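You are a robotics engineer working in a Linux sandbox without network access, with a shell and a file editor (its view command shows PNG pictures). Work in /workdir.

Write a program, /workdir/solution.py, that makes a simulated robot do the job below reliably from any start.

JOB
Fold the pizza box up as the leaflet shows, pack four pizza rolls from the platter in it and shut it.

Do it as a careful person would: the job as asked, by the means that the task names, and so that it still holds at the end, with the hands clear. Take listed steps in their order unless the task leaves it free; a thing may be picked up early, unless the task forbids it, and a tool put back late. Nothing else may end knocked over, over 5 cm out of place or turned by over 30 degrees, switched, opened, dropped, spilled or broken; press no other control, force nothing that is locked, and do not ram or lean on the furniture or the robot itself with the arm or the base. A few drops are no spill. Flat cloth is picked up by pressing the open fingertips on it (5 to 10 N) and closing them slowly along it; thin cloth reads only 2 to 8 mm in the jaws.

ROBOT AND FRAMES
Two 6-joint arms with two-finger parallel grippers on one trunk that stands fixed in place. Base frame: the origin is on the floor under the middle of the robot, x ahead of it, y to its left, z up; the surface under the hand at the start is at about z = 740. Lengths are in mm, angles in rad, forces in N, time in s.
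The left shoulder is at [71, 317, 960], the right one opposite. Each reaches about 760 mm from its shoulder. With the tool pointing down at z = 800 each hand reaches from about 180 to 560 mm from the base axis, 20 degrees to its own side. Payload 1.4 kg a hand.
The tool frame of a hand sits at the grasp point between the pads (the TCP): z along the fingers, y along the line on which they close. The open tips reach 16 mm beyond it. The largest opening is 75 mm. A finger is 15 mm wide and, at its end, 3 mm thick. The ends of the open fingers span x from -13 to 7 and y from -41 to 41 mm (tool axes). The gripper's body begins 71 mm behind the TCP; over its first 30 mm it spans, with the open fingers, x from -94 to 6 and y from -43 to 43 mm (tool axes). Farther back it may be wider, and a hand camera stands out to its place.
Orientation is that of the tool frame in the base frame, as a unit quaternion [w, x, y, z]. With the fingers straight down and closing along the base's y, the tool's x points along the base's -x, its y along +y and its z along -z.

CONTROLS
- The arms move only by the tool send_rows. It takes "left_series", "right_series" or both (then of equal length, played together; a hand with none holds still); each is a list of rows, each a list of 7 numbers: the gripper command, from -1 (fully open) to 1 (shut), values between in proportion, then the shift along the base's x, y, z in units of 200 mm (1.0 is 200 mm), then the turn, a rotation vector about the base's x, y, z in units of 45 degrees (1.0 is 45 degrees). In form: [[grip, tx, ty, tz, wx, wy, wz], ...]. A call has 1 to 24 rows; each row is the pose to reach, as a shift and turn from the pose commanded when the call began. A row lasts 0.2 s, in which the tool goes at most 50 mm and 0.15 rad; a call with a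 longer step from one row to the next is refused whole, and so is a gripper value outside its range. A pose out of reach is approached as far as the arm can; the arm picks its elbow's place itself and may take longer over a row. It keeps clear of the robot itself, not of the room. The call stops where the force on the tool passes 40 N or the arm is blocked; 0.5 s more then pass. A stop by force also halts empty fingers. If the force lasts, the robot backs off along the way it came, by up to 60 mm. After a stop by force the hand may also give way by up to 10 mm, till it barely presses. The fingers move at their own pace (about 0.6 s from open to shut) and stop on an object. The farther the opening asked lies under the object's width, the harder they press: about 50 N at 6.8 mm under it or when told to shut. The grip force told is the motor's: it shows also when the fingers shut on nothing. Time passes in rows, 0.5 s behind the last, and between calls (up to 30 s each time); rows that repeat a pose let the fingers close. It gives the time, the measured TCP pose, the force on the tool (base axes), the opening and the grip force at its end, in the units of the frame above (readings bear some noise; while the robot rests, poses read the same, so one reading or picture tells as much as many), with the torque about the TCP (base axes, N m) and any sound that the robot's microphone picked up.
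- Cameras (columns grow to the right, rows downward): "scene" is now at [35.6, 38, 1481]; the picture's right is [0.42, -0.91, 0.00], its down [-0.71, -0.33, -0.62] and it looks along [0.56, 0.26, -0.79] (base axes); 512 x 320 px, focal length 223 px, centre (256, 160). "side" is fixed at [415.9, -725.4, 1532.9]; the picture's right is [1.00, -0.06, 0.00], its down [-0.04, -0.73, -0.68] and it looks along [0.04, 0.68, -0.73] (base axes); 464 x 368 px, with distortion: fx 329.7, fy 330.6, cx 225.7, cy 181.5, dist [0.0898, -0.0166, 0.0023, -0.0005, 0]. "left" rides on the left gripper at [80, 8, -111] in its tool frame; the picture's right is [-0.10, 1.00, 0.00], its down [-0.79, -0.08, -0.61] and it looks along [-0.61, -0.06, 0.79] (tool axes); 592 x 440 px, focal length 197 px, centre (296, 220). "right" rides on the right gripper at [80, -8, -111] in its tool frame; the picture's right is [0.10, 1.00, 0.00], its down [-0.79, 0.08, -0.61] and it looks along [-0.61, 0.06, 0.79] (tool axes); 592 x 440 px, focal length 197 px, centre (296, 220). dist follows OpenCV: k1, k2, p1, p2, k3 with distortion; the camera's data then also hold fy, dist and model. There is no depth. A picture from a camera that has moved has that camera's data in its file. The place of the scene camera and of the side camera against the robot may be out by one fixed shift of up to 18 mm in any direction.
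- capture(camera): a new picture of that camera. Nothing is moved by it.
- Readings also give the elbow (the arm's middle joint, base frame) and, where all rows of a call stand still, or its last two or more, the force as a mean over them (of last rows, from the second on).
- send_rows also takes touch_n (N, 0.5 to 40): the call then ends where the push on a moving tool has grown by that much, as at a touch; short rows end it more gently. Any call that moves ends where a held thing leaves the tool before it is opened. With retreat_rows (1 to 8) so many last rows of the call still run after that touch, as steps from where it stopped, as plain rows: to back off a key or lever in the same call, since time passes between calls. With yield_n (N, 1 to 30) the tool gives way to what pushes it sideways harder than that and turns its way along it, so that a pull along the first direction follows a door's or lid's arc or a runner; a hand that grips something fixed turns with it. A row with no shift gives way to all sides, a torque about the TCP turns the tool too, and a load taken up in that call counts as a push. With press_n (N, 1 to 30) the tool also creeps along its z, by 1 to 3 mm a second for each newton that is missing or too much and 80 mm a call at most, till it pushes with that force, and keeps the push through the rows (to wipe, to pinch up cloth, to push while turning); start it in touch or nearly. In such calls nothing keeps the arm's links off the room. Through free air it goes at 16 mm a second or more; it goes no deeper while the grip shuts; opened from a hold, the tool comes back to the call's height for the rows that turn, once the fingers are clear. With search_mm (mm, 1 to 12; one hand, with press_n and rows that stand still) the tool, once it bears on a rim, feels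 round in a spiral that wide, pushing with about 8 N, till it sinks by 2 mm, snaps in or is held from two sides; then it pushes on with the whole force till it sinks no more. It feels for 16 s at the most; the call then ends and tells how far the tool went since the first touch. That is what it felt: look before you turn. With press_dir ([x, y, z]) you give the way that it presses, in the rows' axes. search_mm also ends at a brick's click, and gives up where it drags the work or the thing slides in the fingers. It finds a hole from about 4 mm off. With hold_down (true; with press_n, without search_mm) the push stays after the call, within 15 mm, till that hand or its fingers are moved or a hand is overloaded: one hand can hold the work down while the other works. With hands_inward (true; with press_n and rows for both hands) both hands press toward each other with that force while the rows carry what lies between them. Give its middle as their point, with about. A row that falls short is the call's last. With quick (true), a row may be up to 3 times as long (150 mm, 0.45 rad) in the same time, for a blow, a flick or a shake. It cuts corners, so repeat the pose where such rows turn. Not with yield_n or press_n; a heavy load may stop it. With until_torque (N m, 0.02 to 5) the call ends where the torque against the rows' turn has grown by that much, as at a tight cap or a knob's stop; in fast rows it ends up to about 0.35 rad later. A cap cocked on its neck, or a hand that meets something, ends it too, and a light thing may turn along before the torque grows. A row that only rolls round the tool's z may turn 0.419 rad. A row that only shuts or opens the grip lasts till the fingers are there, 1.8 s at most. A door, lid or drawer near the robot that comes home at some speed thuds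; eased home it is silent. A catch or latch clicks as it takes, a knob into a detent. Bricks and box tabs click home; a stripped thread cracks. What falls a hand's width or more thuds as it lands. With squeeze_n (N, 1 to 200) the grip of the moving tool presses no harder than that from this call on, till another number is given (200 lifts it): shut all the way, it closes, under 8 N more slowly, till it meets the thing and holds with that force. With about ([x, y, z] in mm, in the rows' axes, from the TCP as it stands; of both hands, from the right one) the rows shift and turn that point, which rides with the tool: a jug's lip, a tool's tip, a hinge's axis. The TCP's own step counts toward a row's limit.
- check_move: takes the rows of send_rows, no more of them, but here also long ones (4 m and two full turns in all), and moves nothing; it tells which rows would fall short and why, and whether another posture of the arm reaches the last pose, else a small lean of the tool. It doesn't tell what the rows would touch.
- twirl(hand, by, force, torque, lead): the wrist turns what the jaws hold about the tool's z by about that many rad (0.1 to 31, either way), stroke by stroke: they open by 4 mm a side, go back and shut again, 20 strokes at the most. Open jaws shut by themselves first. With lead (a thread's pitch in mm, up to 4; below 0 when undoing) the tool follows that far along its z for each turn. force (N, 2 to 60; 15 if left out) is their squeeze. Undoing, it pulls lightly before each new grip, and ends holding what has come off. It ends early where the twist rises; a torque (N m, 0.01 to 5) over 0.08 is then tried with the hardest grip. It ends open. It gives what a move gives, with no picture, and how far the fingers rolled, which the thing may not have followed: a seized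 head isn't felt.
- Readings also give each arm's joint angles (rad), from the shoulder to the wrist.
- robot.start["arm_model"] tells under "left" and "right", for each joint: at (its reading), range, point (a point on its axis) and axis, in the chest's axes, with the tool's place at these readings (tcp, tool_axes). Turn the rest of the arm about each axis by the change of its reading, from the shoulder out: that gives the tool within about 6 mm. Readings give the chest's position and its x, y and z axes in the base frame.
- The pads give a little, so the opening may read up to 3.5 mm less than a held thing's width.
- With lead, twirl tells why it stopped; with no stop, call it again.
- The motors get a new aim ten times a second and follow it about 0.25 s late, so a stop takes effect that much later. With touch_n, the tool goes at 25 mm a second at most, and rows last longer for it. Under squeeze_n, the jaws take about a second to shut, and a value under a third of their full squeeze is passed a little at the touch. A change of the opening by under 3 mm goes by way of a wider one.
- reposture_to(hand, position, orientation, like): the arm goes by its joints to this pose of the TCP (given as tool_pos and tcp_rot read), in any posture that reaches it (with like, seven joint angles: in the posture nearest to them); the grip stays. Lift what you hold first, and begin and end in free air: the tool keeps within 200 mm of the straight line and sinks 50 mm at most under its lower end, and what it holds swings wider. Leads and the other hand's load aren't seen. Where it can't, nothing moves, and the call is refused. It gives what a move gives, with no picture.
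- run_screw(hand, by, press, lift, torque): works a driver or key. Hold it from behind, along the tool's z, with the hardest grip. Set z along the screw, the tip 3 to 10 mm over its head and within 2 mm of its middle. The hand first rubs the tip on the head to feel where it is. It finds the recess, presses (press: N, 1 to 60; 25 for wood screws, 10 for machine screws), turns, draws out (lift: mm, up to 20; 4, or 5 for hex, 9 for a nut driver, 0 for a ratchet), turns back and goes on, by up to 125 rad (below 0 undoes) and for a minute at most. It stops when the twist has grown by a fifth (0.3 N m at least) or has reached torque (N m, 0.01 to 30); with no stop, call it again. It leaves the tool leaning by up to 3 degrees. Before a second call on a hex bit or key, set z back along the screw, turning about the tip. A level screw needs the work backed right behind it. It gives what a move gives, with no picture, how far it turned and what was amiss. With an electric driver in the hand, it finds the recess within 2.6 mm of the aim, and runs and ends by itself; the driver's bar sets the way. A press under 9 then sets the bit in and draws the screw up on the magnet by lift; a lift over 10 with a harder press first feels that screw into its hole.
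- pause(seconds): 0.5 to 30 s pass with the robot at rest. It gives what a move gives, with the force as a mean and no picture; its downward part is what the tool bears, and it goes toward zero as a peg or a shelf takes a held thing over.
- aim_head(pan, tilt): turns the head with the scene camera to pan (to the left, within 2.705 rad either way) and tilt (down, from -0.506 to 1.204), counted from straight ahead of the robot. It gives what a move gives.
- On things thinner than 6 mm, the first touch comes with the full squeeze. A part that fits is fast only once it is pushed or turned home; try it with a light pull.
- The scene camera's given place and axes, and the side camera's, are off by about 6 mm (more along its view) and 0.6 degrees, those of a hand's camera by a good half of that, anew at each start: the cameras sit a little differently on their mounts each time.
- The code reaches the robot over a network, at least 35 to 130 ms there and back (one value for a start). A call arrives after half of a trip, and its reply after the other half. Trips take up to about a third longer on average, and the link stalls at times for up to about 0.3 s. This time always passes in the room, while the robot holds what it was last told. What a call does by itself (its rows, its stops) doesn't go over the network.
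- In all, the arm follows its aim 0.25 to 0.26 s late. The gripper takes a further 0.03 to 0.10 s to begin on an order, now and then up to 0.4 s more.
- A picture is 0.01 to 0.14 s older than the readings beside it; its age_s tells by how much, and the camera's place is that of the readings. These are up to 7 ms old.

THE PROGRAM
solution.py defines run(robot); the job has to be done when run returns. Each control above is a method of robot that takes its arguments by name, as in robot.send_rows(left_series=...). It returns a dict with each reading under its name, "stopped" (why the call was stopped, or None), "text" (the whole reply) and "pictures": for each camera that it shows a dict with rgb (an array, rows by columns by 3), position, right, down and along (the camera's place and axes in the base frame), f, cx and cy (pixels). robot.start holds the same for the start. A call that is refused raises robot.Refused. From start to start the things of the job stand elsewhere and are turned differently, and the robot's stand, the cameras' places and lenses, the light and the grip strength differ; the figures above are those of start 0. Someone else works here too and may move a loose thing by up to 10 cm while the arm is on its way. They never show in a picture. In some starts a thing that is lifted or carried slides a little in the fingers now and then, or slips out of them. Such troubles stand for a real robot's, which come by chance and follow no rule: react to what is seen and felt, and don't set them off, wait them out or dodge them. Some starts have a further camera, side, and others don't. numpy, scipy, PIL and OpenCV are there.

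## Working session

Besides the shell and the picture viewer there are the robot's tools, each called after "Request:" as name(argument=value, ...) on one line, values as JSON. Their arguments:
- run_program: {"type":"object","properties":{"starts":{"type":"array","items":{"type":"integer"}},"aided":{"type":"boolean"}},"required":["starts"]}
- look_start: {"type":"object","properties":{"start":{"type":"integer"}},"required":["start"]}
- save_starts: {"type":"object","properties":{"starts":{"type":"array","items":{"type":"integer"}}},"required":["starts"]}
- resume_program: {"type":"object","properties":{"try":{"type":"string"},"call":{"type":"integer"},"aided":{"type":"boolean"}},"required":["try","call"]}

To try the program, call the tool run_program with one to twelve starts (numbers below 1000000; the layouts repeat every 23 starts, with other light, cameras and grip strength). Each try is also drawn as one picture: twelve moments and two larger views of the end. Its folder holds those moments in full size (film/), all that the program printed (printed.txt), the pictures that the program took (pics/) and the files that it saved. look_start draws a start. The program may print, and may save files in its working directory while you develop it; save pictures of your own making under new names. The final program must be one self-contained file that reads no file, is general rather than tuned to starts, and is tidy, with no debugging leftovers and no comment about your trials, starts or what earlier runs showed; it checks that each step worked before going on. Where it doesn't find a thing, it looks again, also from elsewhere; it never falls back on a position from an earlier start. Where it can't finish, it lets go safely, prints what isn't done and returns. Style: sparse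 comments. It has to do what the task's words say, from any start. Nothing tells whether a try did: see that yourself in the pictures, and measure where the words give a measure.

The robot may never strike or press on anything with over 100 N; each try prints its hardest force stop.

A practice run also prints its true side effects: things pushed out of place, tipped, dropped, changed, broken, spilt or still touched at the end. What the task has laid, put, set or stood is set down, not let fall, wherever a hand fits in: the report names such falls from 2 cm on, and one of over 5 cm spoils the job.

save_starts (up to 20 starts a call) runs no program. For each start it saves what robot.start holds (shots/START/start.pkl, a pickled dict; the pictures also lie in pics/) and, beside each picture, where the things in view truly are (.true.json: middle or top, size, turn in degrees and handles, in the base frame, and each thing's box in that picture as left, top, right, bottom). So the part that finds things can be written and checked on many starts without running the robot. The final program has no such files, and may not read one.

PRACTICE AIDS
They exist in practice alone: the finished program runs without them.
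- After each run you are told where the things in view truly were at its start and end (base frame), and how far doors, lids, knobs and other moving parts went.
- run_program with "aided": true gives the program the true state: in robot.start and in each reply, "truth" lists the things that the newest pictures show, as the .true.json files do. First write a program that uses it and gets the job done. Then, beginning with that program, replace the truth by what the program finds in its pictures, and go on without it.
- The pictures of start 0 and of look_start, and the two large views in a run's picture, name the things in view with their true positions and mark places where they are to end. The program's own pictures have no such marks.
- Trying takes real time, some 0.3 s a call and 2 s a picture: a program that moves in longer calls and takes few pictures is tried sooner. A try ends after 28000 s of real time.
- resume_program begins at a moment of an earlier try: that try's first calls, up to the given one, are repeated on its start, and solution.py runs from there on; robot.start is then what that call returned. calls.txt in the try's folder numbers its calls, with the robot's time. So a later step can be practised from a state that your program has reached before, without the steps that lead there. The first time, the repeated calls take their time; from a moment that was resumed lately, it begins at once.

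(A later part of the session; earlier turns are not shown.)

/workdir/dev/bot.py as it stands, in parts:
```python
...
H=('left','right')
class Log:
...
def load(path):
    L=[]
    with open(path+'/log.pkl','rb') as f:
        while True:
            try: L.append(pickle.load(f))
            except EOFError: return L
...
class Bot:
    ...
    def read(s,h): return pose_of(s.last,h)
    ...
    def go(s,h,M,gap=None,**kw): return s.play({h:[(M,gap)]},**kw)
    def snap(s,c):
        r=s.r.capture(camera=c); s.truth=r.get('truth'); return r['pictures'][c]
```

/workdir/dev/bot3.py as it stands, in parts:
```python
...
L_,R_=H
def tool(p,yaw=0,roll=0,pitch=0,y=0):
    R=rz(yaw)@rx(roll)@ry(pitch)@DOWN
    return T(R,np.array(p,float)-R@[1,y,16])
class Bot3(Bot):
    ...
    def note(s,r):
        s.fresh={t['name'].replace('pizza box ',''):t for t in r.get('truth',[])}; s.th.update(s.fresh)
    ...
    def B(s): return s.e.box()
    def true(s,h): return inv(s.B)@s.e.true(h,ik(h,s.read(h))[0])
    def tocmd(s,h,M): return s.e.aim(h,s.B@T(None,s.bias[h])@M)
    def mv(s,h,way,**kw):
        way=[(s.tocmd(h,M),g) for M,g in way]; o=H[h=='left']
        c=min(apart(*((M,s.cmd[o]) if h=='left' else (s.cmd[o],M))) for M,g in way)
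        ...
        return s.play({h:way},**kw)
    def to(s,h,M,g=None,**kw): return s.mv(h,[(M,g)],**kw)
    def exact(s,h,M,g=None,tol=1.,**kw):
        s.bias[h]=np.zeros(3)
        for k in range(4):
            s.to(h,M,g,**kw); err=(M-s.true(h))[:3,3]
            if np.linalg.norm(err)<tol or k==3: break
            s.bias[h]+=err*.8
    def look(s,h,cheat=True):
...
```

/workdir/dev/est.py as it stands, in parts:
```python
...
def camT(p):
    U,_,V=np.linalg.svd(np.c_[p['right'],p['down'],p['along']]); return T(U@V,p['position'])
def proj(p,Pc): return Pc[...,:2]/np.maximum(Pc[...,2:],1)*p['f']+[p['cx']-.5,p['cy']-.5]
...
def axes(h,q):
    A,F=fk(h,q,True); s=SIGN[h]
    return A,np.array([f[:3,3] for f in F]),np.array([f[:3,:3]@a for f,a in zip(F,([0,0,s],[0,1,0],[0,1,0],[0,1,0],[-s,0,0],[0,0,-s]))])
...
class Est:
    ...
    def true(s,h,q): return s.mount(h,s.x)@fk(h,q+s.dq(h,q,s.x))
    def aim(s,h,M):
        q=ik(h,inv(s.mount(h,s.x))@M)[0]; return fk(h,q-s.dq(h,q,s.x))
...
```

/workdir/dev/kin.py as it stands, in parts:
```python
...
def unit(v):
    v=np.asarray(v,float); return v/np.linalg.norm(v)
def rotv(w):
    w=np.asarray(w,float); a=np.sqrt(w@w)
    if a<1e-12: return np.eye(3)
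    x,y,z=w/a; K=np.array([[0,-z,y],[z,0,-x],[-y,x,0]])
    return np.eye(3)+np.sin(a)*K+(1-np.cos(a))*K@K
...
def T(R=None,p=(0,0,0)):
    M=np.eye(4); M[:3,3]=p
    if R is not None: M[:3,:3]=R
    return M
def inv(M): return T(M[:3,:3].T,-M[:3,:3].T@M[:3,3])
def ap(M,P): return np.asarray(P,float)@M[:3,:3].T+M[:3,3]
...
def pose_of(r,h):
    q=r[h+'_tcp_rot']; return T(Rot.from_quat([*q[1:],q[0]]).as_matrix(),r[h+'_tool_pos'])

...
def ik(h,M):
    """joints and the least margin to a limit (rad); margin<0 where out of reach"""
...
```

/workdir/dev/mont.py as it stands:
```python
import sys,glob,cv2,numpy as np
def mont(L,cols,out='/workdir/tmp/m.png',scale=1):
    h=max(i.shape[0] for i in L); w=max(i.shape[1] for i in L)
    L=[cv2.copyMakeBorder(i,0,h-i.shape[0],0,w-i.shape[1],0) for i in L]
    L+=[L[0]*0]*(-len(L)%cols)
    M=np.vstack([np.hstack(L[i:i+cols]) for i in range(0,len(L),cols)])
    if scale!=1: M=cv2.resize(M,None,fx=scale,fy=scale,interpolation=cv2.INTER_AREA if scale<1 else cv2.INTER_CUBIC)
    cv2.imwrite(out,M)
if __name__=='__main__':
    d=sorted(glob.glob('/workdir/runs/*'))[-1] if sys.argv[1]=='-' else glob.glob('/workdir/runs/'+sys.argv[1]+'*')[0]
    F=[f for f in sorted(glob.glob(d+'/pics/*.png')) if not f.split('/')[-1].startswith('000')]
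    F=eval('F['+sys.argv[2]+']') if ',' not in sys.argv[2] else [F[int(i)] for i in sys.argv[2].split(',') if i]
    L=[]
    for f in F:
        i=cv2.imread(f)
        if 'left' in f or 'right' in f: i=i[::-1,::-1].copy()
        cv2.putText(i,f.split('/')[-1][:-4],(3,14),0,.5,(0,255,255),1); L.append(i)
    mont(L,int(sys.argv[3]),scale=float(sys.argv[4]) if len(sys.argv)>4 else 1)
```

View /workdir/tmp/m.png

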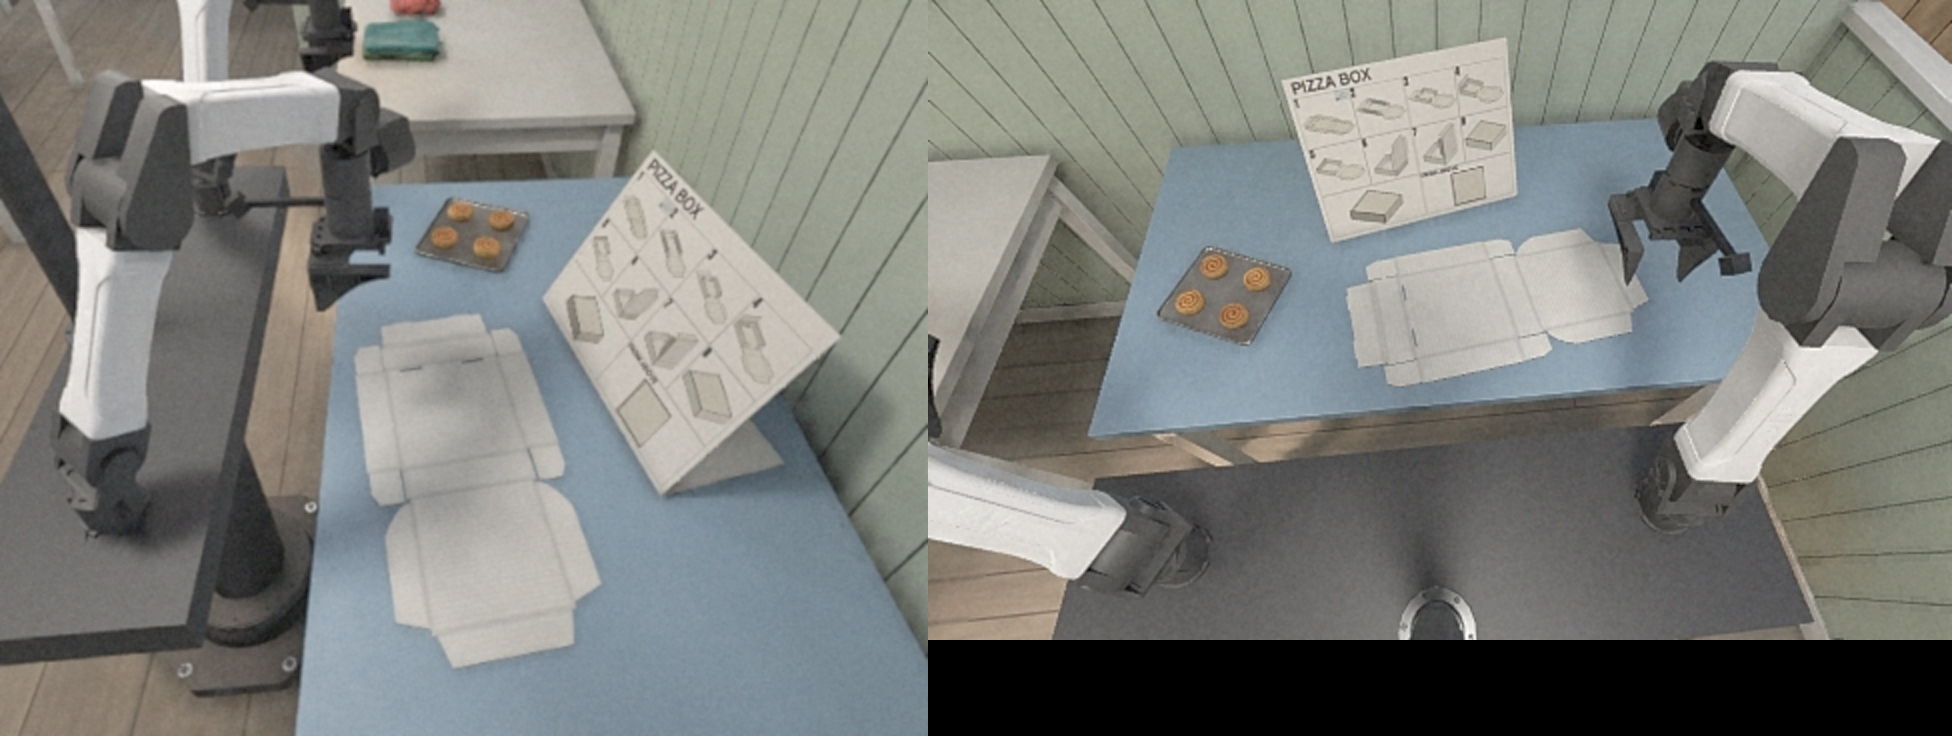

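```bash
cd /workdir; cat > tmp/plate.py <<'E'
import sys,pickle; sys.path.insert(0,'/workdir/dev')
from bot import *; from est import *
np.set_printoptions(precision=0,suppress=True,linewidth=200)
def ray(p,u):
    u=np.array(u,float)
    if 'dist' in p:
        x=cv2.undistortPoints(u.reshape(1,1,2),np.array([[p['f'],0,p['cx']],[0,p.get('fy',p['f']),p['cy']],[0,0,1]]),np.array(p['dist'],float)).ravel()
    else: x=(u-[p['cx'],p['cy']])/p['f']
    C=camT(p); return C[:3,3],unit(C[:3,:3]@[*x,1])
def onz(p,u,z):
    o,d=ray(p,u); return o+d*(z-o[2])/d[2]
L=load('runs/012_start0'); sc=[r for n,k,r in L if n=='capture'][0]['pictures']['scene']; sd=L[0][2]['pictures']['side']
for z in (870,893,910):
    print(z,onz(sc,(83.5,239),z),onz(sd,(143.5,84),z),onz(sd,(94,312),z),onz(sc,(370,213),z),onz(sd,(104,314),z))
for s in range(23):
    st=pickle.load(open(f'shots/{s}/start.pkl','rb')); p=st['pictures']['scene']
    import json,glob
    th={}
    for f in glob.glob(f'shots/{s}/pics/*.true.json'):
        j=json.load(open(f)); j=j if isinstance(j,list) else j['things']
        for t in j: th[t['name']]=t
    b=th['pizza box']
    X,Y=np.meshgrid(np.arange(100,900,4.),np.arange(-700,700,4.)); P=np.c_[X.ravel(),Y.ravel(),np.full(X.size,740)]
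    u=proj(p,ap(inv(camT(p)),P)); im=cv2.remap(p['rgb'],*np.float32(u.T.reshape(2,*X.shape)),cv2.INTER_LINEAR).astype(int)
    m=(im[...,2]-im[...,0]>15)&(im[...,2]>60); m=cv2.morphologyEx(m.astype(np.uint8),cv2.MORPH_OPEN,np.ones((3,3)))
    ys=np.where(m.any(1))[0]; pts=np.c_[X[0][m[ys].argmax(1)],Y[ys,0]]
    hull=cv2.convexHull(np.float32(np.c_[X[m>0],Y[m>0]]))[:,0]; e=np.roll(hull,-1,0)-hull
    k=np.argmax([np.linalg.norm(v)*(abs(v[1])>abs(v[0])*2)*(h[0]<480) for v,h in zip(e,hull)]); a,d=hull[k],e[k]/np.linalg.norm(e[k]); d=d*np.sign(d[1])
    c=np.array(b['centre'][:2]); x0=a[0]+d[0]/d[1]*(c[1]-a[1])
    print(s,'box',c,'yaw',(b['yaw']%360)-180,'edge x',round(x0),'edge ang',round(np.degrees(np.arctan2(-d[0],d[1]))),'dist',round((c[0]-x0)*d[1]),'rolls',np.array(th['pizza roll']['centre'][:2]) if 'pizza roll' in th else None)
E
python3 tmp/plate.py
```

```text
870 [184. 423. 870.] [176. 416. 870.] [ 173. -439.  870.] [ 176. -334.  870.] [ 193. -445.  870.]
893 [178. 406. 893.] [184. 376. 893.] [ 181. -449.  893.] [ 171. -322.  893.] [ 201. -454.  893.]
910 [173. 394. 910.] [191. 347. 910.] [ 188. -456.  910.] [ 167. -312.  910.] [ 207. -462.  910.]
0 box [451. -81.] yaw 8.0 edge x 276 edge ang 0 dist 175 rolls [498. 418.]
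1 box [354. -84.] yaw 1.0 edge x 202 edge ang 0 dist 152 rolls [416. 185.]
2 box [ 414. -140.] yaw 11.0 edge x 268 edge ang 0 dist 146 rolls [516. 142.]
3 box [ 484. -270.] yaw -43.0 edge x 262 edge ang 2 dist 222 rolls [541. 255.]
4 box [ 438. -247.] yaw -31.0 edge x 244 edge ang 0 dist 194 rolls [523. 199.]
5 box [ 442. -213.] yaw -44.0 edge x 195 edge ang -1 dist 247 rolls [435. 242.]
6 box [448. -66.] yaw 19.0 edge x 250 edge ang 0 dist 198 rolls [520. 260.]
7 box [ 534. -105.] yaw -7.0 edge x 277 edge ang 0 dist 257 rolls [482. 276.]
8 box [ 403. -276.] yaw 38.0 edge x 209 edge ang -1 dist 194 rolls [439. 147.]
9 box [ 496. -313.] yaw 9.0 edge x 306 edge ang -1 dist 190 rolls [483. 187.]
10 box [ 496. -164.] yaw 9.0 edge x 337 edge ang 0 dist 159 rolls [504. 244.]
11 box [ 427. -237.] yaw 11.0 edge x 236 edge ang 0 dist 191 rolls [406. 203.]
12 box [ 390. -195.] yaw 2.0 edge x 195 edge ang 0 dist 195 rolls [444. 136.]
13 box [ 450. -240.] yaw -21.0 edge x 237 edge ang 12 dist 208 rolls [680. 165.]
14 box [479. -61.] yaw -9.0 edge x 263 edge ang -1 dist 216 rolls [519. 347.]
15 box [ 359. -200.] yaw 21.0 edge x 192 edge ang 0 dist 167 rolls [473. 269.]
16 box [ 450. -257.] yaw 11.0 edge x 478 edge ang -22 dist -26 rolls [458. 222.]
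17 box [ 504. -207.] yaw -26.0 edge x 266 edge ang -1 dist 238 rolls [489. 207.]
18 box [503. -91.] yaw -14.0 edge x 274 edge ang 6 dist 228 rolls [624. 284.]
19 box [ 418. -198.] yaw 33.0 edge x 262 edge ang 0 dist 156 rolls [472.  85.]
20 box [ 447. -263.] yaw 15.0 edge x 266 edge ang 0 dist 181 rolls [413. 152.]
21 box [ 479. -295.] yaw 6.0 edge x 260 edge ang 1 dist 219 rolls [593. 225.]
22 box [445. -63.] yaw -1.0 edge x 263 edge ang 0 dist 182 rolls [544. 390.]
```

```bash
cd /workdir; cat > dev/exp.py <<'E'
from bot3 import *
def hand(F,x,y,z,rho,g,flip=0,pitch=0):
    R=rx(rho)@rz(180*flip)@ry(pitch)@DOWN
    return F@T(R,np.array([x,y,z],float)-R@[1,(g/2 if flip else -g/2),16])
def run(robot):
    robot=Log(robot); b=Bot3(robot)
    b.go('right',T(DOWN,[350,-400,950])); robot.aim_head(pan=-0.25,tilt=1.05); b.snap('scene')
    b.to(R_,tool([-60,0,110],-30),75); b.look(R_)
    b.to(R_,tool([-60,-60,70],-10,-25),75); b.look(R_)
    R=R_; X=0; F=T(rz(180),[0,-91.6,0])
    f=lambda d,z,ro,g,gc=None:(hand(F,X,-d,z,ro,g,1),g if gc is None else gc)
    def st(tag):
        b.note(b.last); M=inv(F)@b.true(R); g=b.last['right_finger_gap']; i,o=ap(M,[[1,g/2,16],[1,-g/2,16]]); a=b.th['left side']['now']
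        print(f"{tag} t{b.last['t']} in{i[1:]} out{o[1:]} g{g}/{b.last['right_finger_force']} F{np.array(b.last['right_force'])} a{a}",b.th['pizza box']['centre'],b.th['pizza box']['tilt'])
    zz=-24
    for k in range(4):
        a=b.th['left side']['now']; h=48.4*np.sin(rad(a))+3*(k>0); w=48.4*np.cos(rad(a)); g0=min(w+27,75)
        b.to(R,*f(22,h+30,-2.5,g0)); b.look(R)
        b.exact(R,*f(22,10,-2.5,g0))
        if k==0: b.look(R); b.exact(R,*f(22,9,-2.5,g0))
        st('hover')
        b.to(R,*f(22,2,-2.5,g0),step=10);b.to(R,*f(22,zz,-2.5,g0),step=10); st(f'z')
        b.to(R,*f(19,zz,-2.5,w+19,w+16),step=10); st(f'g')
        for ro in (5,15,30,45,55):
            d=19-ro/4; s=min((h+d*np.sin(rad(ro)))/48.4,1); g=d*np.cos(rad(ro))+48.4*np.sqrt(1-s*s)
            b.to(R,*f(d,zz,ro,g,max(g-3,0)),step=10,turn=.1); st(f'ro{ro}')
            if b.last['right_finger_force']<2: break
        b.snap(R)
        b.to(R,*f(d,zz,ro,g,60)); st('open')
        b.to(R,*f(20,20,30,60)); b.to(R,*f(20,50,0,60)); st('open')
        b.last=robot.pause(seconds=5); st('wait')
    b.look(R)
E
```

```text
(no output)
```

Request:
run_program(starts=[12], aided=true)

```text
start 12: the program ran to its end; ended at 83 s after 66 calls; force stops 0; side effects: none; picture: runs/013_start12/film.png
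truly, at the start (base frame, mm): pizza box middle [390.0, -195.0, 741.0], turned -178.0 degrees; pizza roll middle [379.0, 193.0, 754.0], turned -41.0 degrees; pizza box inside top [390.0, -197.0, 743.0], turned -178.0 degrees; pizza roll middle [506.0, 207.0, 754.0], turned -161.0 degrees; pizza roll middle [441.0, 264.0, 754.0], turned 119.0 degrees; pizza roll middle [444.0, 136.0, 754.0], turned 39.0 degrees; pizza box right front ear middle [270.0, -76.0, 741.0], turned to -0.0 degrees (shut 90.0, open 0.0); pizza box wall top middle [385.0, -47.0, 741.0], turned to -0.0 degrees (shut 90.0, open 0.0); pizza box front wall middle [386.0, -74.0, 741.0], turned to -0.0 degrees (shut 90.0, open 0.0); pizza box inner wall middle [384.0, -20.0, 741.0], turned to 0.0 degrees (shut 90.0, open 0.0); pizza box right side middle [274.0, -199.0, 741.0], turned to 0.0 degrees (shut 90.0, open 0.0); platter middle [443.0, 200.0, 745.0], turned -41.0 degrees; pizza box left front ear middle [501.0, -69.0, 741.0], turned to -0.0 degrees (shut 90.0, open 0.0); pizza box right back ear middle [278.0, -319.0, 741.0], turned to 0.0 degrees (shut 90.0, open 0.0); pizza box left side middle [505.0, -192.0, 741.0], turned to 0.0 degrees (shut 90.0, open 0.0); pizza box back wall middle [394.0, -316.0, 741.0], turned to -0.0 degrees (shut 90.0, open 0.0)
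truly, at the end (base frame, mm): pizza box middle [400.0, -194.0, 741.0], turned -179.0 degrees; pizza roll middle [379.0, 193.0, 754.0], turned -41.0 degrees; pizza box inside top [400.0, -196.0, 743.0], turned -179.0 degrees; pizza roll middle [506.0, 207.0, 754.0], turned -161.0 degrees; pizza roll middle [441.0, 264.0, 754.0], turned 119.0 degrees; pizza roll middle [444.0, 136.0, 754.0], turned 39.0 degrees; pizza box left side middle [516.0, -193.0, 742.0], turned to 1.1 degrees (shut 90.0, open 0.0); pizza box left front ear middle [514.0, -70.0, 742.0], turned to 0.0 degrees (shut 90.0, open 0.0); pizza box left back ear middle [517.0, -313.0, 742.0], turned to 0.2 degrees (shut 90.0, open 0.0); pizza box front wall middle [399.0, -73.0, 742.0], turned to 0.0 degrees (shut 90.0, open 0.0); pizza box back wall middle [401.0, -315.0, 742.0], turned to 0.0 degrees (shut 90.0, open 0.0); pizza box wall top middle [398.0, -46.0, 742.0], turned to -0.0 degrees (shut 90.0, open 0.0); pizza box inner wall middle [398.0, -19.0, 742.0], turned to -0.0 degrees (shut 90.0, open 0.0); pizza box right side middle [284.0, -195.0, 742.0], turned to 0.0 degrees (shut 90.0, open 0.0); pizza box left lid wing middle [509.0, -432.0, 742.0], turned to 0.0 degrees (shut 90.0, open 0.0); pizza box right front ear middle [283.0, -73.0, 742.0], turned to 0.0 degrees (shut 90.0, open 0.0)
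truly, parts that move: pizza box right front ear turns from 90 (shut) to 0 (open) degrees: -0 at the start, -0 to -0 on the way, 0 at the end; pizza box wall top turns from 90 (shut) to 0 (open) degrees: -0 at the start, -0 to -0 on the way, -0 at the end; pizza box front wall turns from 90 (shut) to 0 (open) degrees: -0 at the start, -0 to 0.1 on the way, 0 at the end; pizza box inner wall turns from 90 (shut) to 0 (open) degrees: 0 at the start, 0 to 0 on the way, -0 at the end; pizza box right side turns from 90 (shut) to 0 (open) degrees: 0 at the start, 0 to 0 on the way, 0 at the end; pizza box left front ear turns from 90 (shut) to 0 (open) degrees: -0 at the start, -0 to -0 on the way, 0 at the end; pizza box right back ear turns from 90 (shut) to 0 (open) degrees: 0 at the start, 0 to 0.2 on the way, 0.2 at the end; pizza box left side turns from 90 (shut) to 0 (open) degrees: 0 at the start, 0 to 1.1 on the way, 1.1 at the end
```

```bash
cd /workdir; cat $(ls -d runs/* | tail -1)/out.txt; python3 dev/mont.py - 4: 3 .8
```

```text
look 1 right (306, 0.95, 3.0) [ 2.7 -5.8  2.1]
look 2 right (249, 0.95, 1.7) [-2.3  1.   1.2]
look 3 right (225, 0.98, 1.1) [-0.4 -1.9 -0. ]
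look 4 right (190, 0.96, 0.6) [-0.6  0.4  0.1]
hover t15.2 in[-21.7   9.6] out[53.2  6.5] g75.0/0.0 F[0.9 0.3 1.4] a0.0 [390.0, -195.0, 741.0] 0
z t17.3 in[-21.6   3.4] out[53.1  0.6] g74.7/0.1 F[-7.4 -1.9 11.4] a0.0 [390.0, -195.0, 741.0] 0
g t18.3 in[-16.9   3.5] out[48.9  1.1] g65.8/5.3 F[-1.5 -0.8  9.9] a0.3 [391.0, -195.0, 741.0] 0
ro5 t19.3 in[-15.5   4. ] out[47.8  9.8] g63.6/0.6 F[ 3.2  1.9 11. ] a0.3 [391.0, -195.0, 741.0] 0
open t20.7 in[-14.5   3.7] out[45.   9.4] g59.7/0.4 F[-1.4  0.5 12.1] a0.3 [392.0, -195.0, 741.0] 0
open t23.8 in[-21.9  49.8] out[37.6 50. ] g59.5/0.0 F[-6.1 -1.8  0.7] a0.3 [392.0, -195.0, 741.0] 0
wait t29.4 in[-20.8  49.7] out[38.7 50. ] g59.5/0.2 F[-2.  -0.3  0.1] a0.3 [392.0, -195.0, 741.0] 0
look 5 right (222, 0.98, 1.4) [ 1.7  0.5 -0.2]
hover t31.3 in[-22.3  10.6] out[52.1  7.1] g74.5/0.0 F[-1.6  0.8  0.8] a0.3 [392.0, -195.0, 741.0] 0
z t33.3 in[-20.1   3.1] out[54.1  0.3] g74.2/0.0 F[-9.9 -1.8 11.8] a0.3 [392.0, -195.0, 741.0] 0
g t34.3 in[-15.5   3.3] out[49.6  0.9] g65.1/4.5 F[ 0.2  0.7 10.7] a0.6 [393.0, -195.0, 741.0] 0
ro5 t35.9 in[-14.7   3.9] out[48.4  9.8] g63.4/0.6 F[ 0.9  2.  12.3] a1.0 [394.0, -195.0, 741.0] 0
open t36.8 in[-14.1   3.5] out[46.  9.] g60.4/0.1 F[-2.7  0.4 10.4] a1.0 [394.0, -195.0, 741.0] 0
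open t39.8 in[-20.9  50.8] out[39.5 51.1] g60.4/0.1 F[-8.5 -4.  -0.5] a1.0 [395.0, -195.0, 741.0] 0
wait t45.4 in[-20.7  51. ] out[39.7 51.5] g60.4/0.0 F[-2.5 -1.3  0.1] a1.0 [395.0, -195.0, 741.0] 0
look 6 right (227, 0.99, 1.8) [-1.3 -0.6  0.2]
hover t49.5 in[-21.7  10.3] out[53.3  7.3] g75.0/0.0 F[-2.2  0.  -0.3] a1.0 [395.0, -195.0, 741.0] 0
z t51.7 in[-20.8   3.4] out[53.8  0.5] g74.7/0.0 F[-6.2 -1.2 10.2] a1.0 [395.0, -195.0, 741.0] 0
g t52.7 in[-15.4   3.6] out[50.3  1.1] g65.7/5.5 F[ 2.6  1.6 11.3] a0.9 [396.0, -194.0, 741.0] 0
ro5 t54.2 in[-14.8   3.6] out[47.9  9.3] g63.0/0.4 F[-1.1  1.1 13.5] a0.9 [397.0, -194.0, 741.0] 0
open t55.7 in[-14.4   3.8] out[45.4  9.1] g60.1/0.8 F[-0.9  0.  12.5] a0.9 [398.0, -194.0, 741.0] 0
open t58.7 in[-20.5  49.8] out[39.5 50. ] g60.0/0.0 F[-9.9 -3.2  0.9] a0.9 [398.0, -194.0, 741.0] 0
wait t64.3 in[-19.1  49.7] out[40.9 50.1] g60.0/0.2 F[-2.7 -0.3  0.4] a0.9 [398.0, -194.0, 741.0] 0
look 7 right (225, 0.98, 0.3) [0.7 0.3 0. ]
hover t68.5 in[-21.7   9.9] out[53.3  7.1] g75.0/0.1 F[1.1 1.  0.9] a0.9 [398.0, -194.0, 741.0] 0
z t70.5 in[-21.1   3.6] out[53.6  0.8] g74.8/0.0 F[-6.2 -1.7  9.7] a0.9 [398.0, -194.0, 741.0] 0
g t71.5 in[-15.8   3.4] out[49.6  1. ] g65.4/2.9 F[-2.2 -0.3 10.4] a1.0 [399.0, -194.0, 741.0] 0
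ro5 t73.1 in[-15.3   3.8] out[47.5  9.5] g63.1/0.5 F[-1.2  1.5 12. ] a1.1 [400.0, -194.0, 741.0] 0
open t74.0 in[-14.7   3.6] out[45.3  9. ] g60.3/0.8 F[-3.7  0.  11.7] a1.1 [400.0, -194.0, 741.0] 0
open t77.1 in[-21.1  48.4] out[39.  48.7] g60.1/0.1 F[-8.3 -2.4  1.4] a1.1 [400.0, -194.0, 741.0] 0
wait t82.8 in[-20.6  48.7] out[39.5 49.1] g60.1/0.0 F[-2.2 -0.5 -0.3] a1.1 [400.0, -194.0, 741.0] 0
look 8 right (224, 0.99, 0.5) [ 0.6  0.8 -0.2]
```

View /workdir/tmp/m.png

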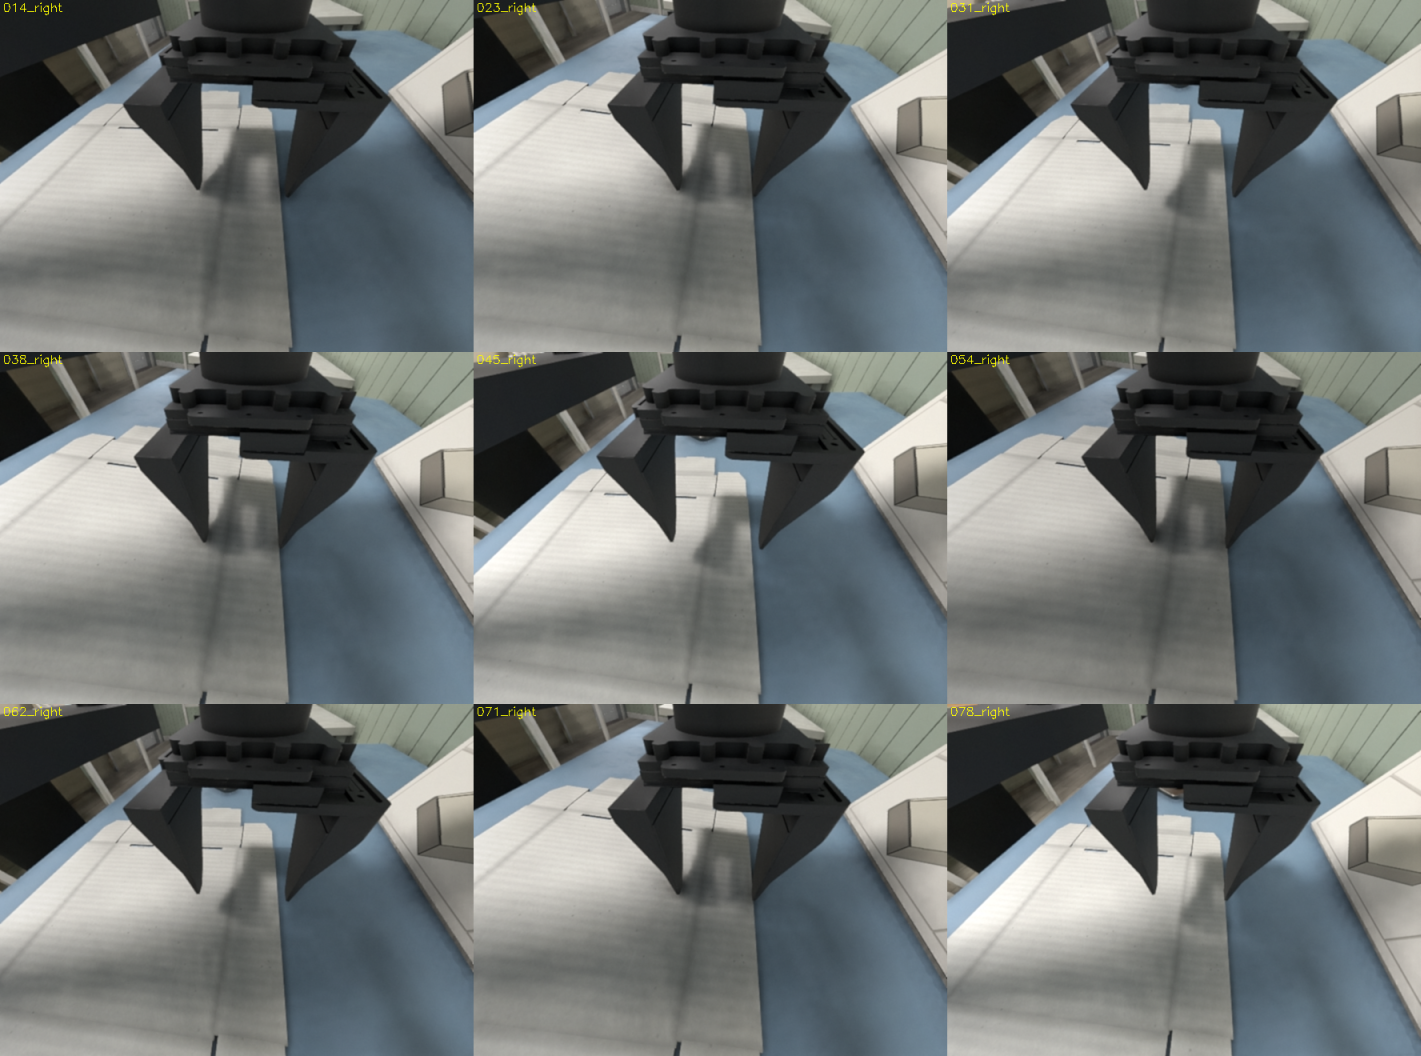

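```bash
cd /workdir; cat > tmp/stiff.py <<'E'
import sys; sys.path.insert(0,'/workdir/dev')
from bot import *; from est import axes
np.set_printoptions(precision=2,suppress=True,linewidth=200)
D=[]
for run in ('010_start0','012_start0','013_start12'):
    L=load('runs/'+run); cmd={h:pose_of(L[0][2],h) for h in H}
    for name,kw,r in L[1:]:
        if name!='send_rows': continue
        for h in H:
            if h+'_series' in kw:
                row=np.array(kw[h+'_series'][-1]); A=cmd[h]
                cmd[h]=T(rotv(row[4:]*np.pi/4)@A[:3,:3],A[:3,3]+row[1:4]*200)
                if r['stopped']: cmd[h]=pose_of(r,h); continue
                qc,m=ik(h,cmd[h]); q=ik(h,pose_of(r,h))[0]
                A,pt,ax=axes(h,q); Jt=np.cross(ax,(A[:3,3]-pt)/1000); tau=-(Jt@r[h+'_force']+ax@r[h+'_wrist_torque'])
                D.append(np.r_[qc-q,tau,-Jt@r[h+'_force'],r[h+'_force'],int(run[:3])])
d=np.array(D)
for run in (10,12,13):
  e=d[d[:,-1]==run]
  for j in range(6):
    k,c=np.polyfit(e[:,6+j],e[:,j],1); k2,c2=np.polyfit(e[:,12+j],e[:,j],1); print(run,j,'K',round(1/k,1),'res deg',np.degrees(np.std(e[:,j]-k*e[:,6+j]-c)).round(2),'| F only K',round(1/k2,1),np.degrees(np.std(e[:,j]-k2*e[:,12+j]-c2)).round(2),'dq sd',np.degrees(e[:,j].std()).round(2))
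for x in d[d[:,20]>9][::4]: print(np.degrees(x[:6]),x[6:12],x[18:])
E
python3 tmp/stiff.py
```

```text
10 0 K 123.0 res deg 0.18 | F only K 126.3 0.18 dq sd 0.26
10 1 K 77.9 res deg 0.46 | F only K 85.9 0.52 dq sd 1.72
10 2 K 194.0 res deg 0.47 | F only K 221.0 0.47 dq sd 0.59
10 3 K 35.7 res deg 2.19 | F only K 57.4 2.5 dq sd 2.68
10 4 K 23.7 res deg 0.52 | F only K -78.2 0.62 dq sd 0.64
10 5 K 62.4 res deg 0.22 | F only K 62.1 0.23 dq sd 0.26
12 0 K 98.5 res deg 0.19 | F only K 97.1 0.19 dq sd 0.36
12 1 K 70.2 res deg 0.41 | F only K 72.2 0.5 dq sd 1.74
12 2 K 239.1 res deg 0.46 | F only K 271.2 0.46 dq sd 0.5
12 3 K 28.2 res deg 1.68 | F only K 32.9 1.8 dq sd 2.4
12 4 K 27.0 res deg 0.68 | F only K -108.8 0.75 dq sd 0.76
12 5 K 32.8 res deg 0.31 | F only K 33.7 0.29 dq sd 0.4
13 0 K 340.9 res deg 0.16 | F only K 325.8 0.16 dq sd 0.17
13 1 K 96.0 res deg 0.52 | F only K 102.3 0.56 dq sd 1.39
13 2 K 159.7 res deg 0.51 | F only K 172.4 0.51 dq sd 0.76
13 3 K 217.5 res deg 2.05 | F only K 3357.0 2.06 dq sd 2.06
13 4 K 48.0 res deg 0.3 | F only K 45.4 0.24 dq sd 0.37
13 5 K -1897.1 res deg 0.18 | F only K -1466.3 0.18 dq sd 0.18
[ 0.01  3.37  0.52 -3.95 -0.22 -0.09] [ 0.23  2.94 -0.31 -1.8  -0.2  -0.19] [-3.9 -3.9 13.6 10. ]
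[-0.55  2.64  0.56 -2.81 -1.77 -0.49] [-0.13  2.84 -1.04 -1.98 -0.39 -0.34] [-7.1 -5.2 12.8 10. ]
[-0.41  4.02  1.84 -7.99  0.12 -0.36] [-0.71  5.58  2.21 -1.11  0.08 -0.02] [-2.5  0.4 19.7 10. ]
[-0.54  3.25  1.26 -4.45 -1.46 -0.52] [-0.48  3.41 -0.61 -2.26 -0.14 -0.36] [-7.  -4.1 13.5 10. ]
[-0.85  3.27  1.23 -5.29 -2.2  -1.15] [-0.94  3.98  0.47 -1.27 -0.33 -0.21] [-6.3 -1.4 14.7 12. ]
[-0.81  3.18  1.01 -4.67 -2.06 -0.98] [-0.73  3.8   0.66 -1.17 -0.31 -0.16] [-4.8 -1.3 12.9 12. ]
[-0.19  1.72  0.4  -1.88 -0.15 -0.19] [ 0.34  2.5   0.12 -1.14 -0.47 -0.07] [-2.2 -3.1 10.9 12. ]
[-0.98  3.53  0.95 -5.18 -1.67 -0.98] [-1.45  5.01  1.69 -0.82 -0.16 -0.2 ] [-5.6  1.2 17.3 12. ]
[-0.73  3.06  1.17 -5.02 -1.24 -0.81] [-1.14  3.83  0.53 -1.37  0.02 -0.26] [-5.9 -0.4 13.9 12. ]
[-0.58  2.8   0.79 -4.05 -0.94 -0.59] [-0.31  2.58 -0.82 -2.12 -0.02 -0.41] [-6.3 -3.4 11.  12. ]
[-0.81  3.55  1.18 -5.7  -1.37 -0.91] [-1.27  4.48  0.73 -1.25 -0.23 -0.17] [-7.  -0.8 17.1 12. ]
[-0.01  3.15  1.12 -4.09 -0.65 -0.16] [ 0.28  3.48  1.03 -1.06 -0.28 -0.17] [-1.5 -0.8  9.9 13. ]
[-0.24  2.78  1.31 -3.88 -0.53 -0.1 ] [-0.27  4.32  1.97 -0.54 -0.17 -0.02] [ 0.2  0.7 10.7 13. ]
[-0.29  2.97  1.29 -4.18 -0.82 -0.21] [-0.46  5.21  3.05  0.13 -0.21  0.12] [ 2.6  1.6 11.3 13. ]
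[-0.27  2.93  1.53 -4.3  -0.52 -0.14] [-0.08  3.81  1.15 -1.06 -0.19 -0.13] [-2.2 -0.3 10.4 13. ]
```

```bash
cd /workdir; python3 - <<'E'
s=open('dev/bot3.py').read()
s=s.replace("""    def tocmd(s,h,M): return s.e.aim(h,s.B@T(None,s.bias[h])@M)
    def mv(s,h,way,**kw):
        way=[(s.tocmd(h,M),g) for M,g in way]; o=H[h=='left']""","""    def tocmd(s,h,M,F=None,y=0):
        A=s.e.aim(h,s.B@T(None,s.bias[h])@M)
        if F is None: return A
        q=ik(h,A)[0]; _,pt,ax=axes(h,q)
        return fk(h,q+np.cross(ax,(ap(A,[1,y,16])-pt)/1000)@(s.B[:3,:3]@F)/[80,80,80,10,10,10])
    def mv(s,h,way,**kw):
        way=[(s.tocmd(h,w[0],*w[2:]),w[1]) for w in way]; o=H[h=='left']""")
s=s.replace("def to(s,h,M,g=None,**kw): return s.mv(h,[(M,g)],**kw)","def to(s,h,M,g=None,F=None,y=0,**kw): return s.mv(h,[(M,g,F,y)],**kw)")
open('dev/bot3.py','w').write(s)
E
cat > dev/exp.py <<'E'
from bot3 import *
def hand(F,x,y,z,rho,g,flip=0,pitch=0):
    R=rx(rho)@rz(180*flip)@ry(pitch)@DOWN
    return F@T(R,np.array([x,y,z],float)-R@[1,(g/2 if flip else -g/2),16])
def run(robot):
    robot=Log(robot); b=Bot3(robot)
    b.go('right',T(DOWN,[350,-400,950])); robot.aim_head(pan=-0.25,tilt=1.05); b.snap('scene')
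    b.to(R_,tool([-60,0,110],-30),75); b.look(R_)
    b.to(R_,tool([-60,-60,70],-10,-25),75); b.look(R_)
    R=R_; X=0; F=T(rz(180),[0,-91.6,0])
    f=lambda d,z,ro,g,gc=None,N=0,y=1:(hand(F,X,-d,z,ro,g,1),g if gc is None else gc,[0,0,-N],y*g/2)
    def st(tag):
        b.note(b.last); M=inv(F)@b.true(R); g=b.last['right_finger_gap']; i,o=ap(M,[[1,g/2,16],[1,-g/2,16]]); a=b.th['left side']['now']
        print(f"{tag} t{b.last['t']} in{i} out{o[1:]} g{g}/{b.last['right_finger_force']} F{np.array(b.last['right_force'])} a{a}",b.th['pizza box']['centre'],b.th['pizza box']['tilt'])
    N=20
    for k in range(4):
        a=b.th['left side']['now']; h=48.4*np.sin(rad(a))+3*(k>0); w=48.4*np.cos(rad(a)); g0=min(w+27,75)
        b.to(R,*f(22,h+30,-2.5,g0)); b.look(R)
        b.exact(R,*f(22,10,-2.5,g0)[:2])
        st('hover')
        b.mv(R,[f(22,3,-2.5,g0),f(22,3,-2.5,g0,N=N,y=.3)],step=10); st(f'z')
        b.to(R,*f(19,3,-2.5,w+19,w+15,N=N,y=.7),step=10); st(f'g')
        for ros in ((0,4,8,12,16,20),(25,30,35,40),(45,50,55)):
            way=[]
            for ro in ros:
                d=17-ro/4; s=min((h+d*np.sin(rad(ro)))/48.4,1); g=d*np.cos(rad(ro))+48.4*np.sqrt(1-s*s)
                way.append(f(d,3,ro,g,max(g-3,0),N))
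            b.mv(R,way); st(f'ro{ro}')
            if b.last['right_finger_force']<2: break
        b.snap(R)
        b.to(R,*f(d,3,ro,g,60,5)); st('open')
        b.mv(R,[f(20,20,30,60),f(20,50,0,60)]); st('open')
        b.last=robot.pause(seconds=5); st('wait')
    b.look(R)
E
```

```text
(no output)
```

Request:
run_program(starts=[12], aided=true)

```text
start 12: the program ran to its end; ended at 85 s after 57 calls; force stops 0; side effects: none; picture: runs/014_start12/film.png
truly, at the start (base frame, mm): pizza box middle [390.0, -195.0, 741.0], turned -178.0 degrees; pizza roll middle [379.0, 193.0, 754.0], turned -41.0 degrees; pizza box inside top [390.0, -197.0, 743.0], turned -178.0 degrees; pizza roll middle [506.0, 207.0, 754.0], turned -161.0 degrees; pizza roll middle [441.0, 264.0, 754.0], turned 119.0 degrees; pizza roll middle [444.0, 136.0, 754.0], turned 39.0 degrees; pizza box right front ear middle [270.0, -76.0, 741.0], turned to -0.0 degrees (shut 90.0, open 0.0); pizza box wall top middle [385.0, -47.0, 741.0], turned to -0.0 degrees (shut 90.0, open 0.0); pizza box front wall middle [386.0, -74.0, 741.0], turned to -0.0 degrees (shut 90.0, open 0.0); pizza box inner wall middle [384.0, -20.0, 741.0], turned to 0.0 degrees (shut 90.0, open 0.0); pizza box right side middle [274.0, -199.0, 741.0], turned to 0.0 degrees (shut 90.0, open 0.0); platter middle [443.0, 200.0, 745.0], turned -41.0 degrees; pizza box left front ear middle [501.0, -69.0, 741.0], turned to -0.0 degrees (shut 90.0, open 0.0); pizza box right back ear middle [278.0, -319.0, 741.0], turned to 0.0 degrees (shut 90.0, open 0.0); pizza box left side middle [505.0, -192.0, 741.0], turned to 0.0 degrees (shut 90.0, open 0.0); pizza box back wall middle [394.0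, -316.0, 741.0], turned to -0.0 degrees (shut 90.0, open 0.0)
truly, at the end (base frame, mm): pizza box middle [390.0, -195.0, 741.0], turned -178.0 degrees; pizza roll middle [379.0, 193.0, 754.0], turned -41.0 degrees; pizza box inside top [390.0, -197.0, 743.0], turned -178.0 degrees; pizza roll middle [506.0, 207.0, 754.0], turned -161.0 degrees; pizza roll middle [441.0, 264.0, 754.0], turned 119.0 degrees; pizza roll middle [444.0, 136.0, 754.0], turned 39.0 degrees; pizza box left side middle [506.0, -190.0, 742.0], turned to 0.1 degrees (shut 90.0, open 0.0); pizza box left front ear middle [501.0, -68.0, 742.0], turned to 0.4 degrees (shut 90.0, open 0.0); pizza box left back ear middle [510.0, -310.0, 742.0], turned to 0.5 degrees (shut 90.0, open 0.0); pizza box front wall middle [385.0, -74.0, 742.0], turned to 0.5 degrees (shut 90.0, open 0.0); pizza box back wall middle [395.0, -316.0, 742.0], turned to 0.0 degrees (shut 90.0, open 0.0); pizza box wall top middle [384.0, -47.0, 742.0], turned to -0.1 degrees (shut 90.0, open 0.0); pizza box inner wall middle [383.0, -20.0, 742.0], turned to -0.1 degrees (shut 90.0, open 0.0); pizza box right side middle [275.0, -200.0, 742.0], turned to 0.1 degrees (shut 90.0, open 0.0); pizza box left lid wing middle [505.0, -430.0, 742.0], turned to 0.0 degrees (shut 90.0, open 0.0); pizza box right front ear middle [270.0, -77.0, 742.0], turned to 0.3 degrees (shut 90.0, open 0.0)
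truly, parts that move: pizza box right front ear turns from 90 (shut) to 0 (open) degrees: -0 at the start, -0 to 0.3 on the way, 0.3 at the end; pizza box wall top turns from 90 (shut) to 0 (open) degrees: -0 at the start, -0.1 to -0 on the way, -0.1 at the end; pizza box front wall turns from 90 (shut) to 0 (open) degrees: -0 at the start, -0 to 0.6 on the way, 0.5 at the end; pizza box inner wall turns from 90 (shut) to 0 (open) degrees: 0 at the start, -0.1 to 0 on the way, -0.1 at the end; pizza box right side turns from 90 (shut) to 0 (open) degrees: 0 at the start, 0 to 0.1 on the way, 0.1 at the end; pizza box left front ear turns from 90 (shut) to 0 (open) degrees: -0 at the start, -0 to 0.4 on the way, 0.4 at the end; pizza box right back ear turns from 90 (shut) to 0 (open) degrees: 0 at the start, 0 to 0.3 on the way, 0.3 at the end; pizza box left side turns from 90 (shut) to 0 (open) degrees: 0 at the start, 0 to 0.6 on the way, 0.1 at the end
```

```bash
cd /workdir; cat $(ls -d runs/* | tail -1)/out.txt; python3 dev/mont.py - 4: 3 .7
```

```text
look 1 right (304, 0.96, 3.0) [ 2.8 -5.8  1.9]
look 2 right (254, 0.96, 1.6) [-2.3  1.   0.9]
look 3 right (225, 0.98, 1.6) [-1.4 -2.2  0.1]
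hover t12.7 in[ -0.2 -21.    9.7] out[54.   6.9] g75.0/0.0 F[ 5.3  2.  -1.2] a0.0 [390.0, -195.0, 741.0] 0
z t15.0 in[ -0.7 -22.4   2. ] out[52.5 -1.1] g75.0/0.0 F[-5.4 -1.2 21.1] a0.0 [390.0, -195.0, 741.0] 0
g t15.8 in[ -1.  -17.3   2. ] out[47.7 -0.4] g65.0/10.2 F[-2.  -0.6 20. ] a0.6 [390.0, -195.0, 741.0] 0
ro20 t18.1 in[  0.4 -15.5   2.7] out[37.3 21.2] g55.9/0.0 F[ 0.   0.2 22.3] a0.1 [389.0, -195.0, 741.0] 0
open t19.8 in[ -0.  -12.6   5.1] out[43.1 26. ] g59.5/0.0 F[0.3 0.  6.5] a0.1 [390.0, -195.0, 741.0] 0
open t21.8 in[ -2.6 -21.6  49.3] out[38.1 49.6] g59.7/0.0 F[-1.6 -1.1 -0.3] a0.1 [390.0, -195.0, 741.0] 0
wait t27.4 in[ -1.5 -21.2  49.2] out[38.5 49.5] g59.7/0.0 F[-1.4 -0.7  0.8] a0.1 [390.0, -195.0, 741.0] 0
look 4 right (225, 0.98, 2.5) [ 0.9  0.6 -0.3]
hover t31.5 in[  0.4 -21.9   9.1] out[52.7  6.2] g74.7/0.1 F[ 0.6  1.2 -0.8] a0.1 [390.0, -195.0, 741.0] 0
z t33.7 in[ -0.1 -22.2   1.7] out[52.3 -1.3] g74.5/0.1 F[-2.1 -0.3 20.3] a0.1 [390.0, -195.0, 741.0] 0
g t35.1 in[ -0.3 -17.6   1.9] out[47.8 -0.6] g65.5/10.0 F[ 0.4  1.2 19.6] a0.5 [390.0, -195.0, 741.0] 0
ro20 t37.5 in[  0.4 -15.5   2.7] out[37. 21.] g55.6/0.1 F[-0.9  0.4 22.3] a0.1 [390.0, -195.0, 741.0] 0
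open t38.6 in[ -0.1 -13.8   4.7] out[42.9 25.5] g60.4/0.0 F[-0.4  1.3  6.6] a0.1 [390.0, -195.0, 741.0] 0
open t40.6 in[  0.7 -21.6  48.8] out[39.2 49.2] g60.8/0.0 F[ 4.   0.7 -1.1] a0.1 [390.0, -195.0, 741.0] 0
wait t46.2 in[  1.3 -20.8  48.8] out[40.  49.3] g60.8/0.1 F[-2.5 -0.8  0.7] a0.1 [390.0, -195.0, 741.0] 0
look 5 right (225, 0.98, 0.5) [-0.  0. -0.]
hover t51.1 in[  0.4 -22.4   9. ] out[52.3  6.2] g74.7/0.0 F[-1.  -1.   0.4] a0.1 [390.0, -195.0, 741.0] 0
z t53.4 in[ -0.9 -22.9   1.6] out[51.5 -1.5] g74.5/0.1 F[ 2.8  0.3 21.6] a0.1 [390.0, -195.0, 741.0] 0
g t54.7 in[ -0.5 -18.9   1.6] out[47.5 -1.1] g66.5/14.3 F[-0.7 -0.2 19.8] a0.0 [391.0, -195.0, 741.0] 0
ro20 t57.0 in[  0.3 -15.2   2.5] out[37.5 21. ] g55.9/0.0 F[-1.  -0.8 22.4] a0.2 [390.0, -195.0, 741.0] 0
open t58.8 in[ -0.1 -12.    4.7] out[43.8 25.4] g59.5/0.0 F[-1.7  0.1  5.6] a0.2 [390.0, -195.0, 741.0] 0
open t60.8 in[  0.  -20.6  49.4] out[39.2 49.4] g59.8/0.0 F[-7.6 -2.2  0.3] a0.2 [390.0, -195.0, 742.0] 0
wait t66.4 in[ -0.1 -20.2  49.6] out[39.6 49.8] g59.8/0.0 F[-2.6 -0.5 -0.3] a0.2 [390.0, -195.0, 742.0] 0
look 6 right (225, 0.98, 0.5) [ 0.1 -0.1  0.1]
hover t69.9 in[ -0.3 -22.1   9.7] out[52.6  6.6] g74.8/0.1 F[0.7 0.9 0.4] a0.2 [390.0, -195.0, 742.0] 0
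z t72.2 in[ -0.4 -22.5   1.6] out[52.3 -1.5] g74.8/0.1 F[-6.3 -1.1 20.8] a0.2 [390.0, -195.0, 741.0] 0
g t73.5 in[ -0.8 -19.    1.6] out[47.4 -0.9] g66.5/14.3 F[ 1.   1.  20.3] a0.5 [390.0, -195.0, 741.0] 0
ro20 t75.9 in[  0.5 -16.4   2.6] out[36.2 20.6] g55.5/0.1 F[-1.3  0.  20.6] a0.1 [389.0, -195.0, 741.0] 0
open t77.6 in[  0.1 -13.6   4.6] out[42.9 25.3] g60.1/0.1 F[-0.6 -0.1  6.4] a0.1 [390.0, -195.0, 741.0] 0
open t79.6 in[  0.6 -21.9  49.7] out[38.5 50. ] g60.4/0.1 F[-7.4 -1.7  0.6] a0.1 [390.0, -195.0, 741.0] 0
wait t85.2 in[  0.5 -21.4  49.9] out[39.  50.4] g60.4/0.0 F[-1.5  0.6  0.1] a0.1 [390.0, -195.0, 741.0] 0
look 7 right (229, 1.0, 0.5) [ 0.1  0.7 -0.3]
```

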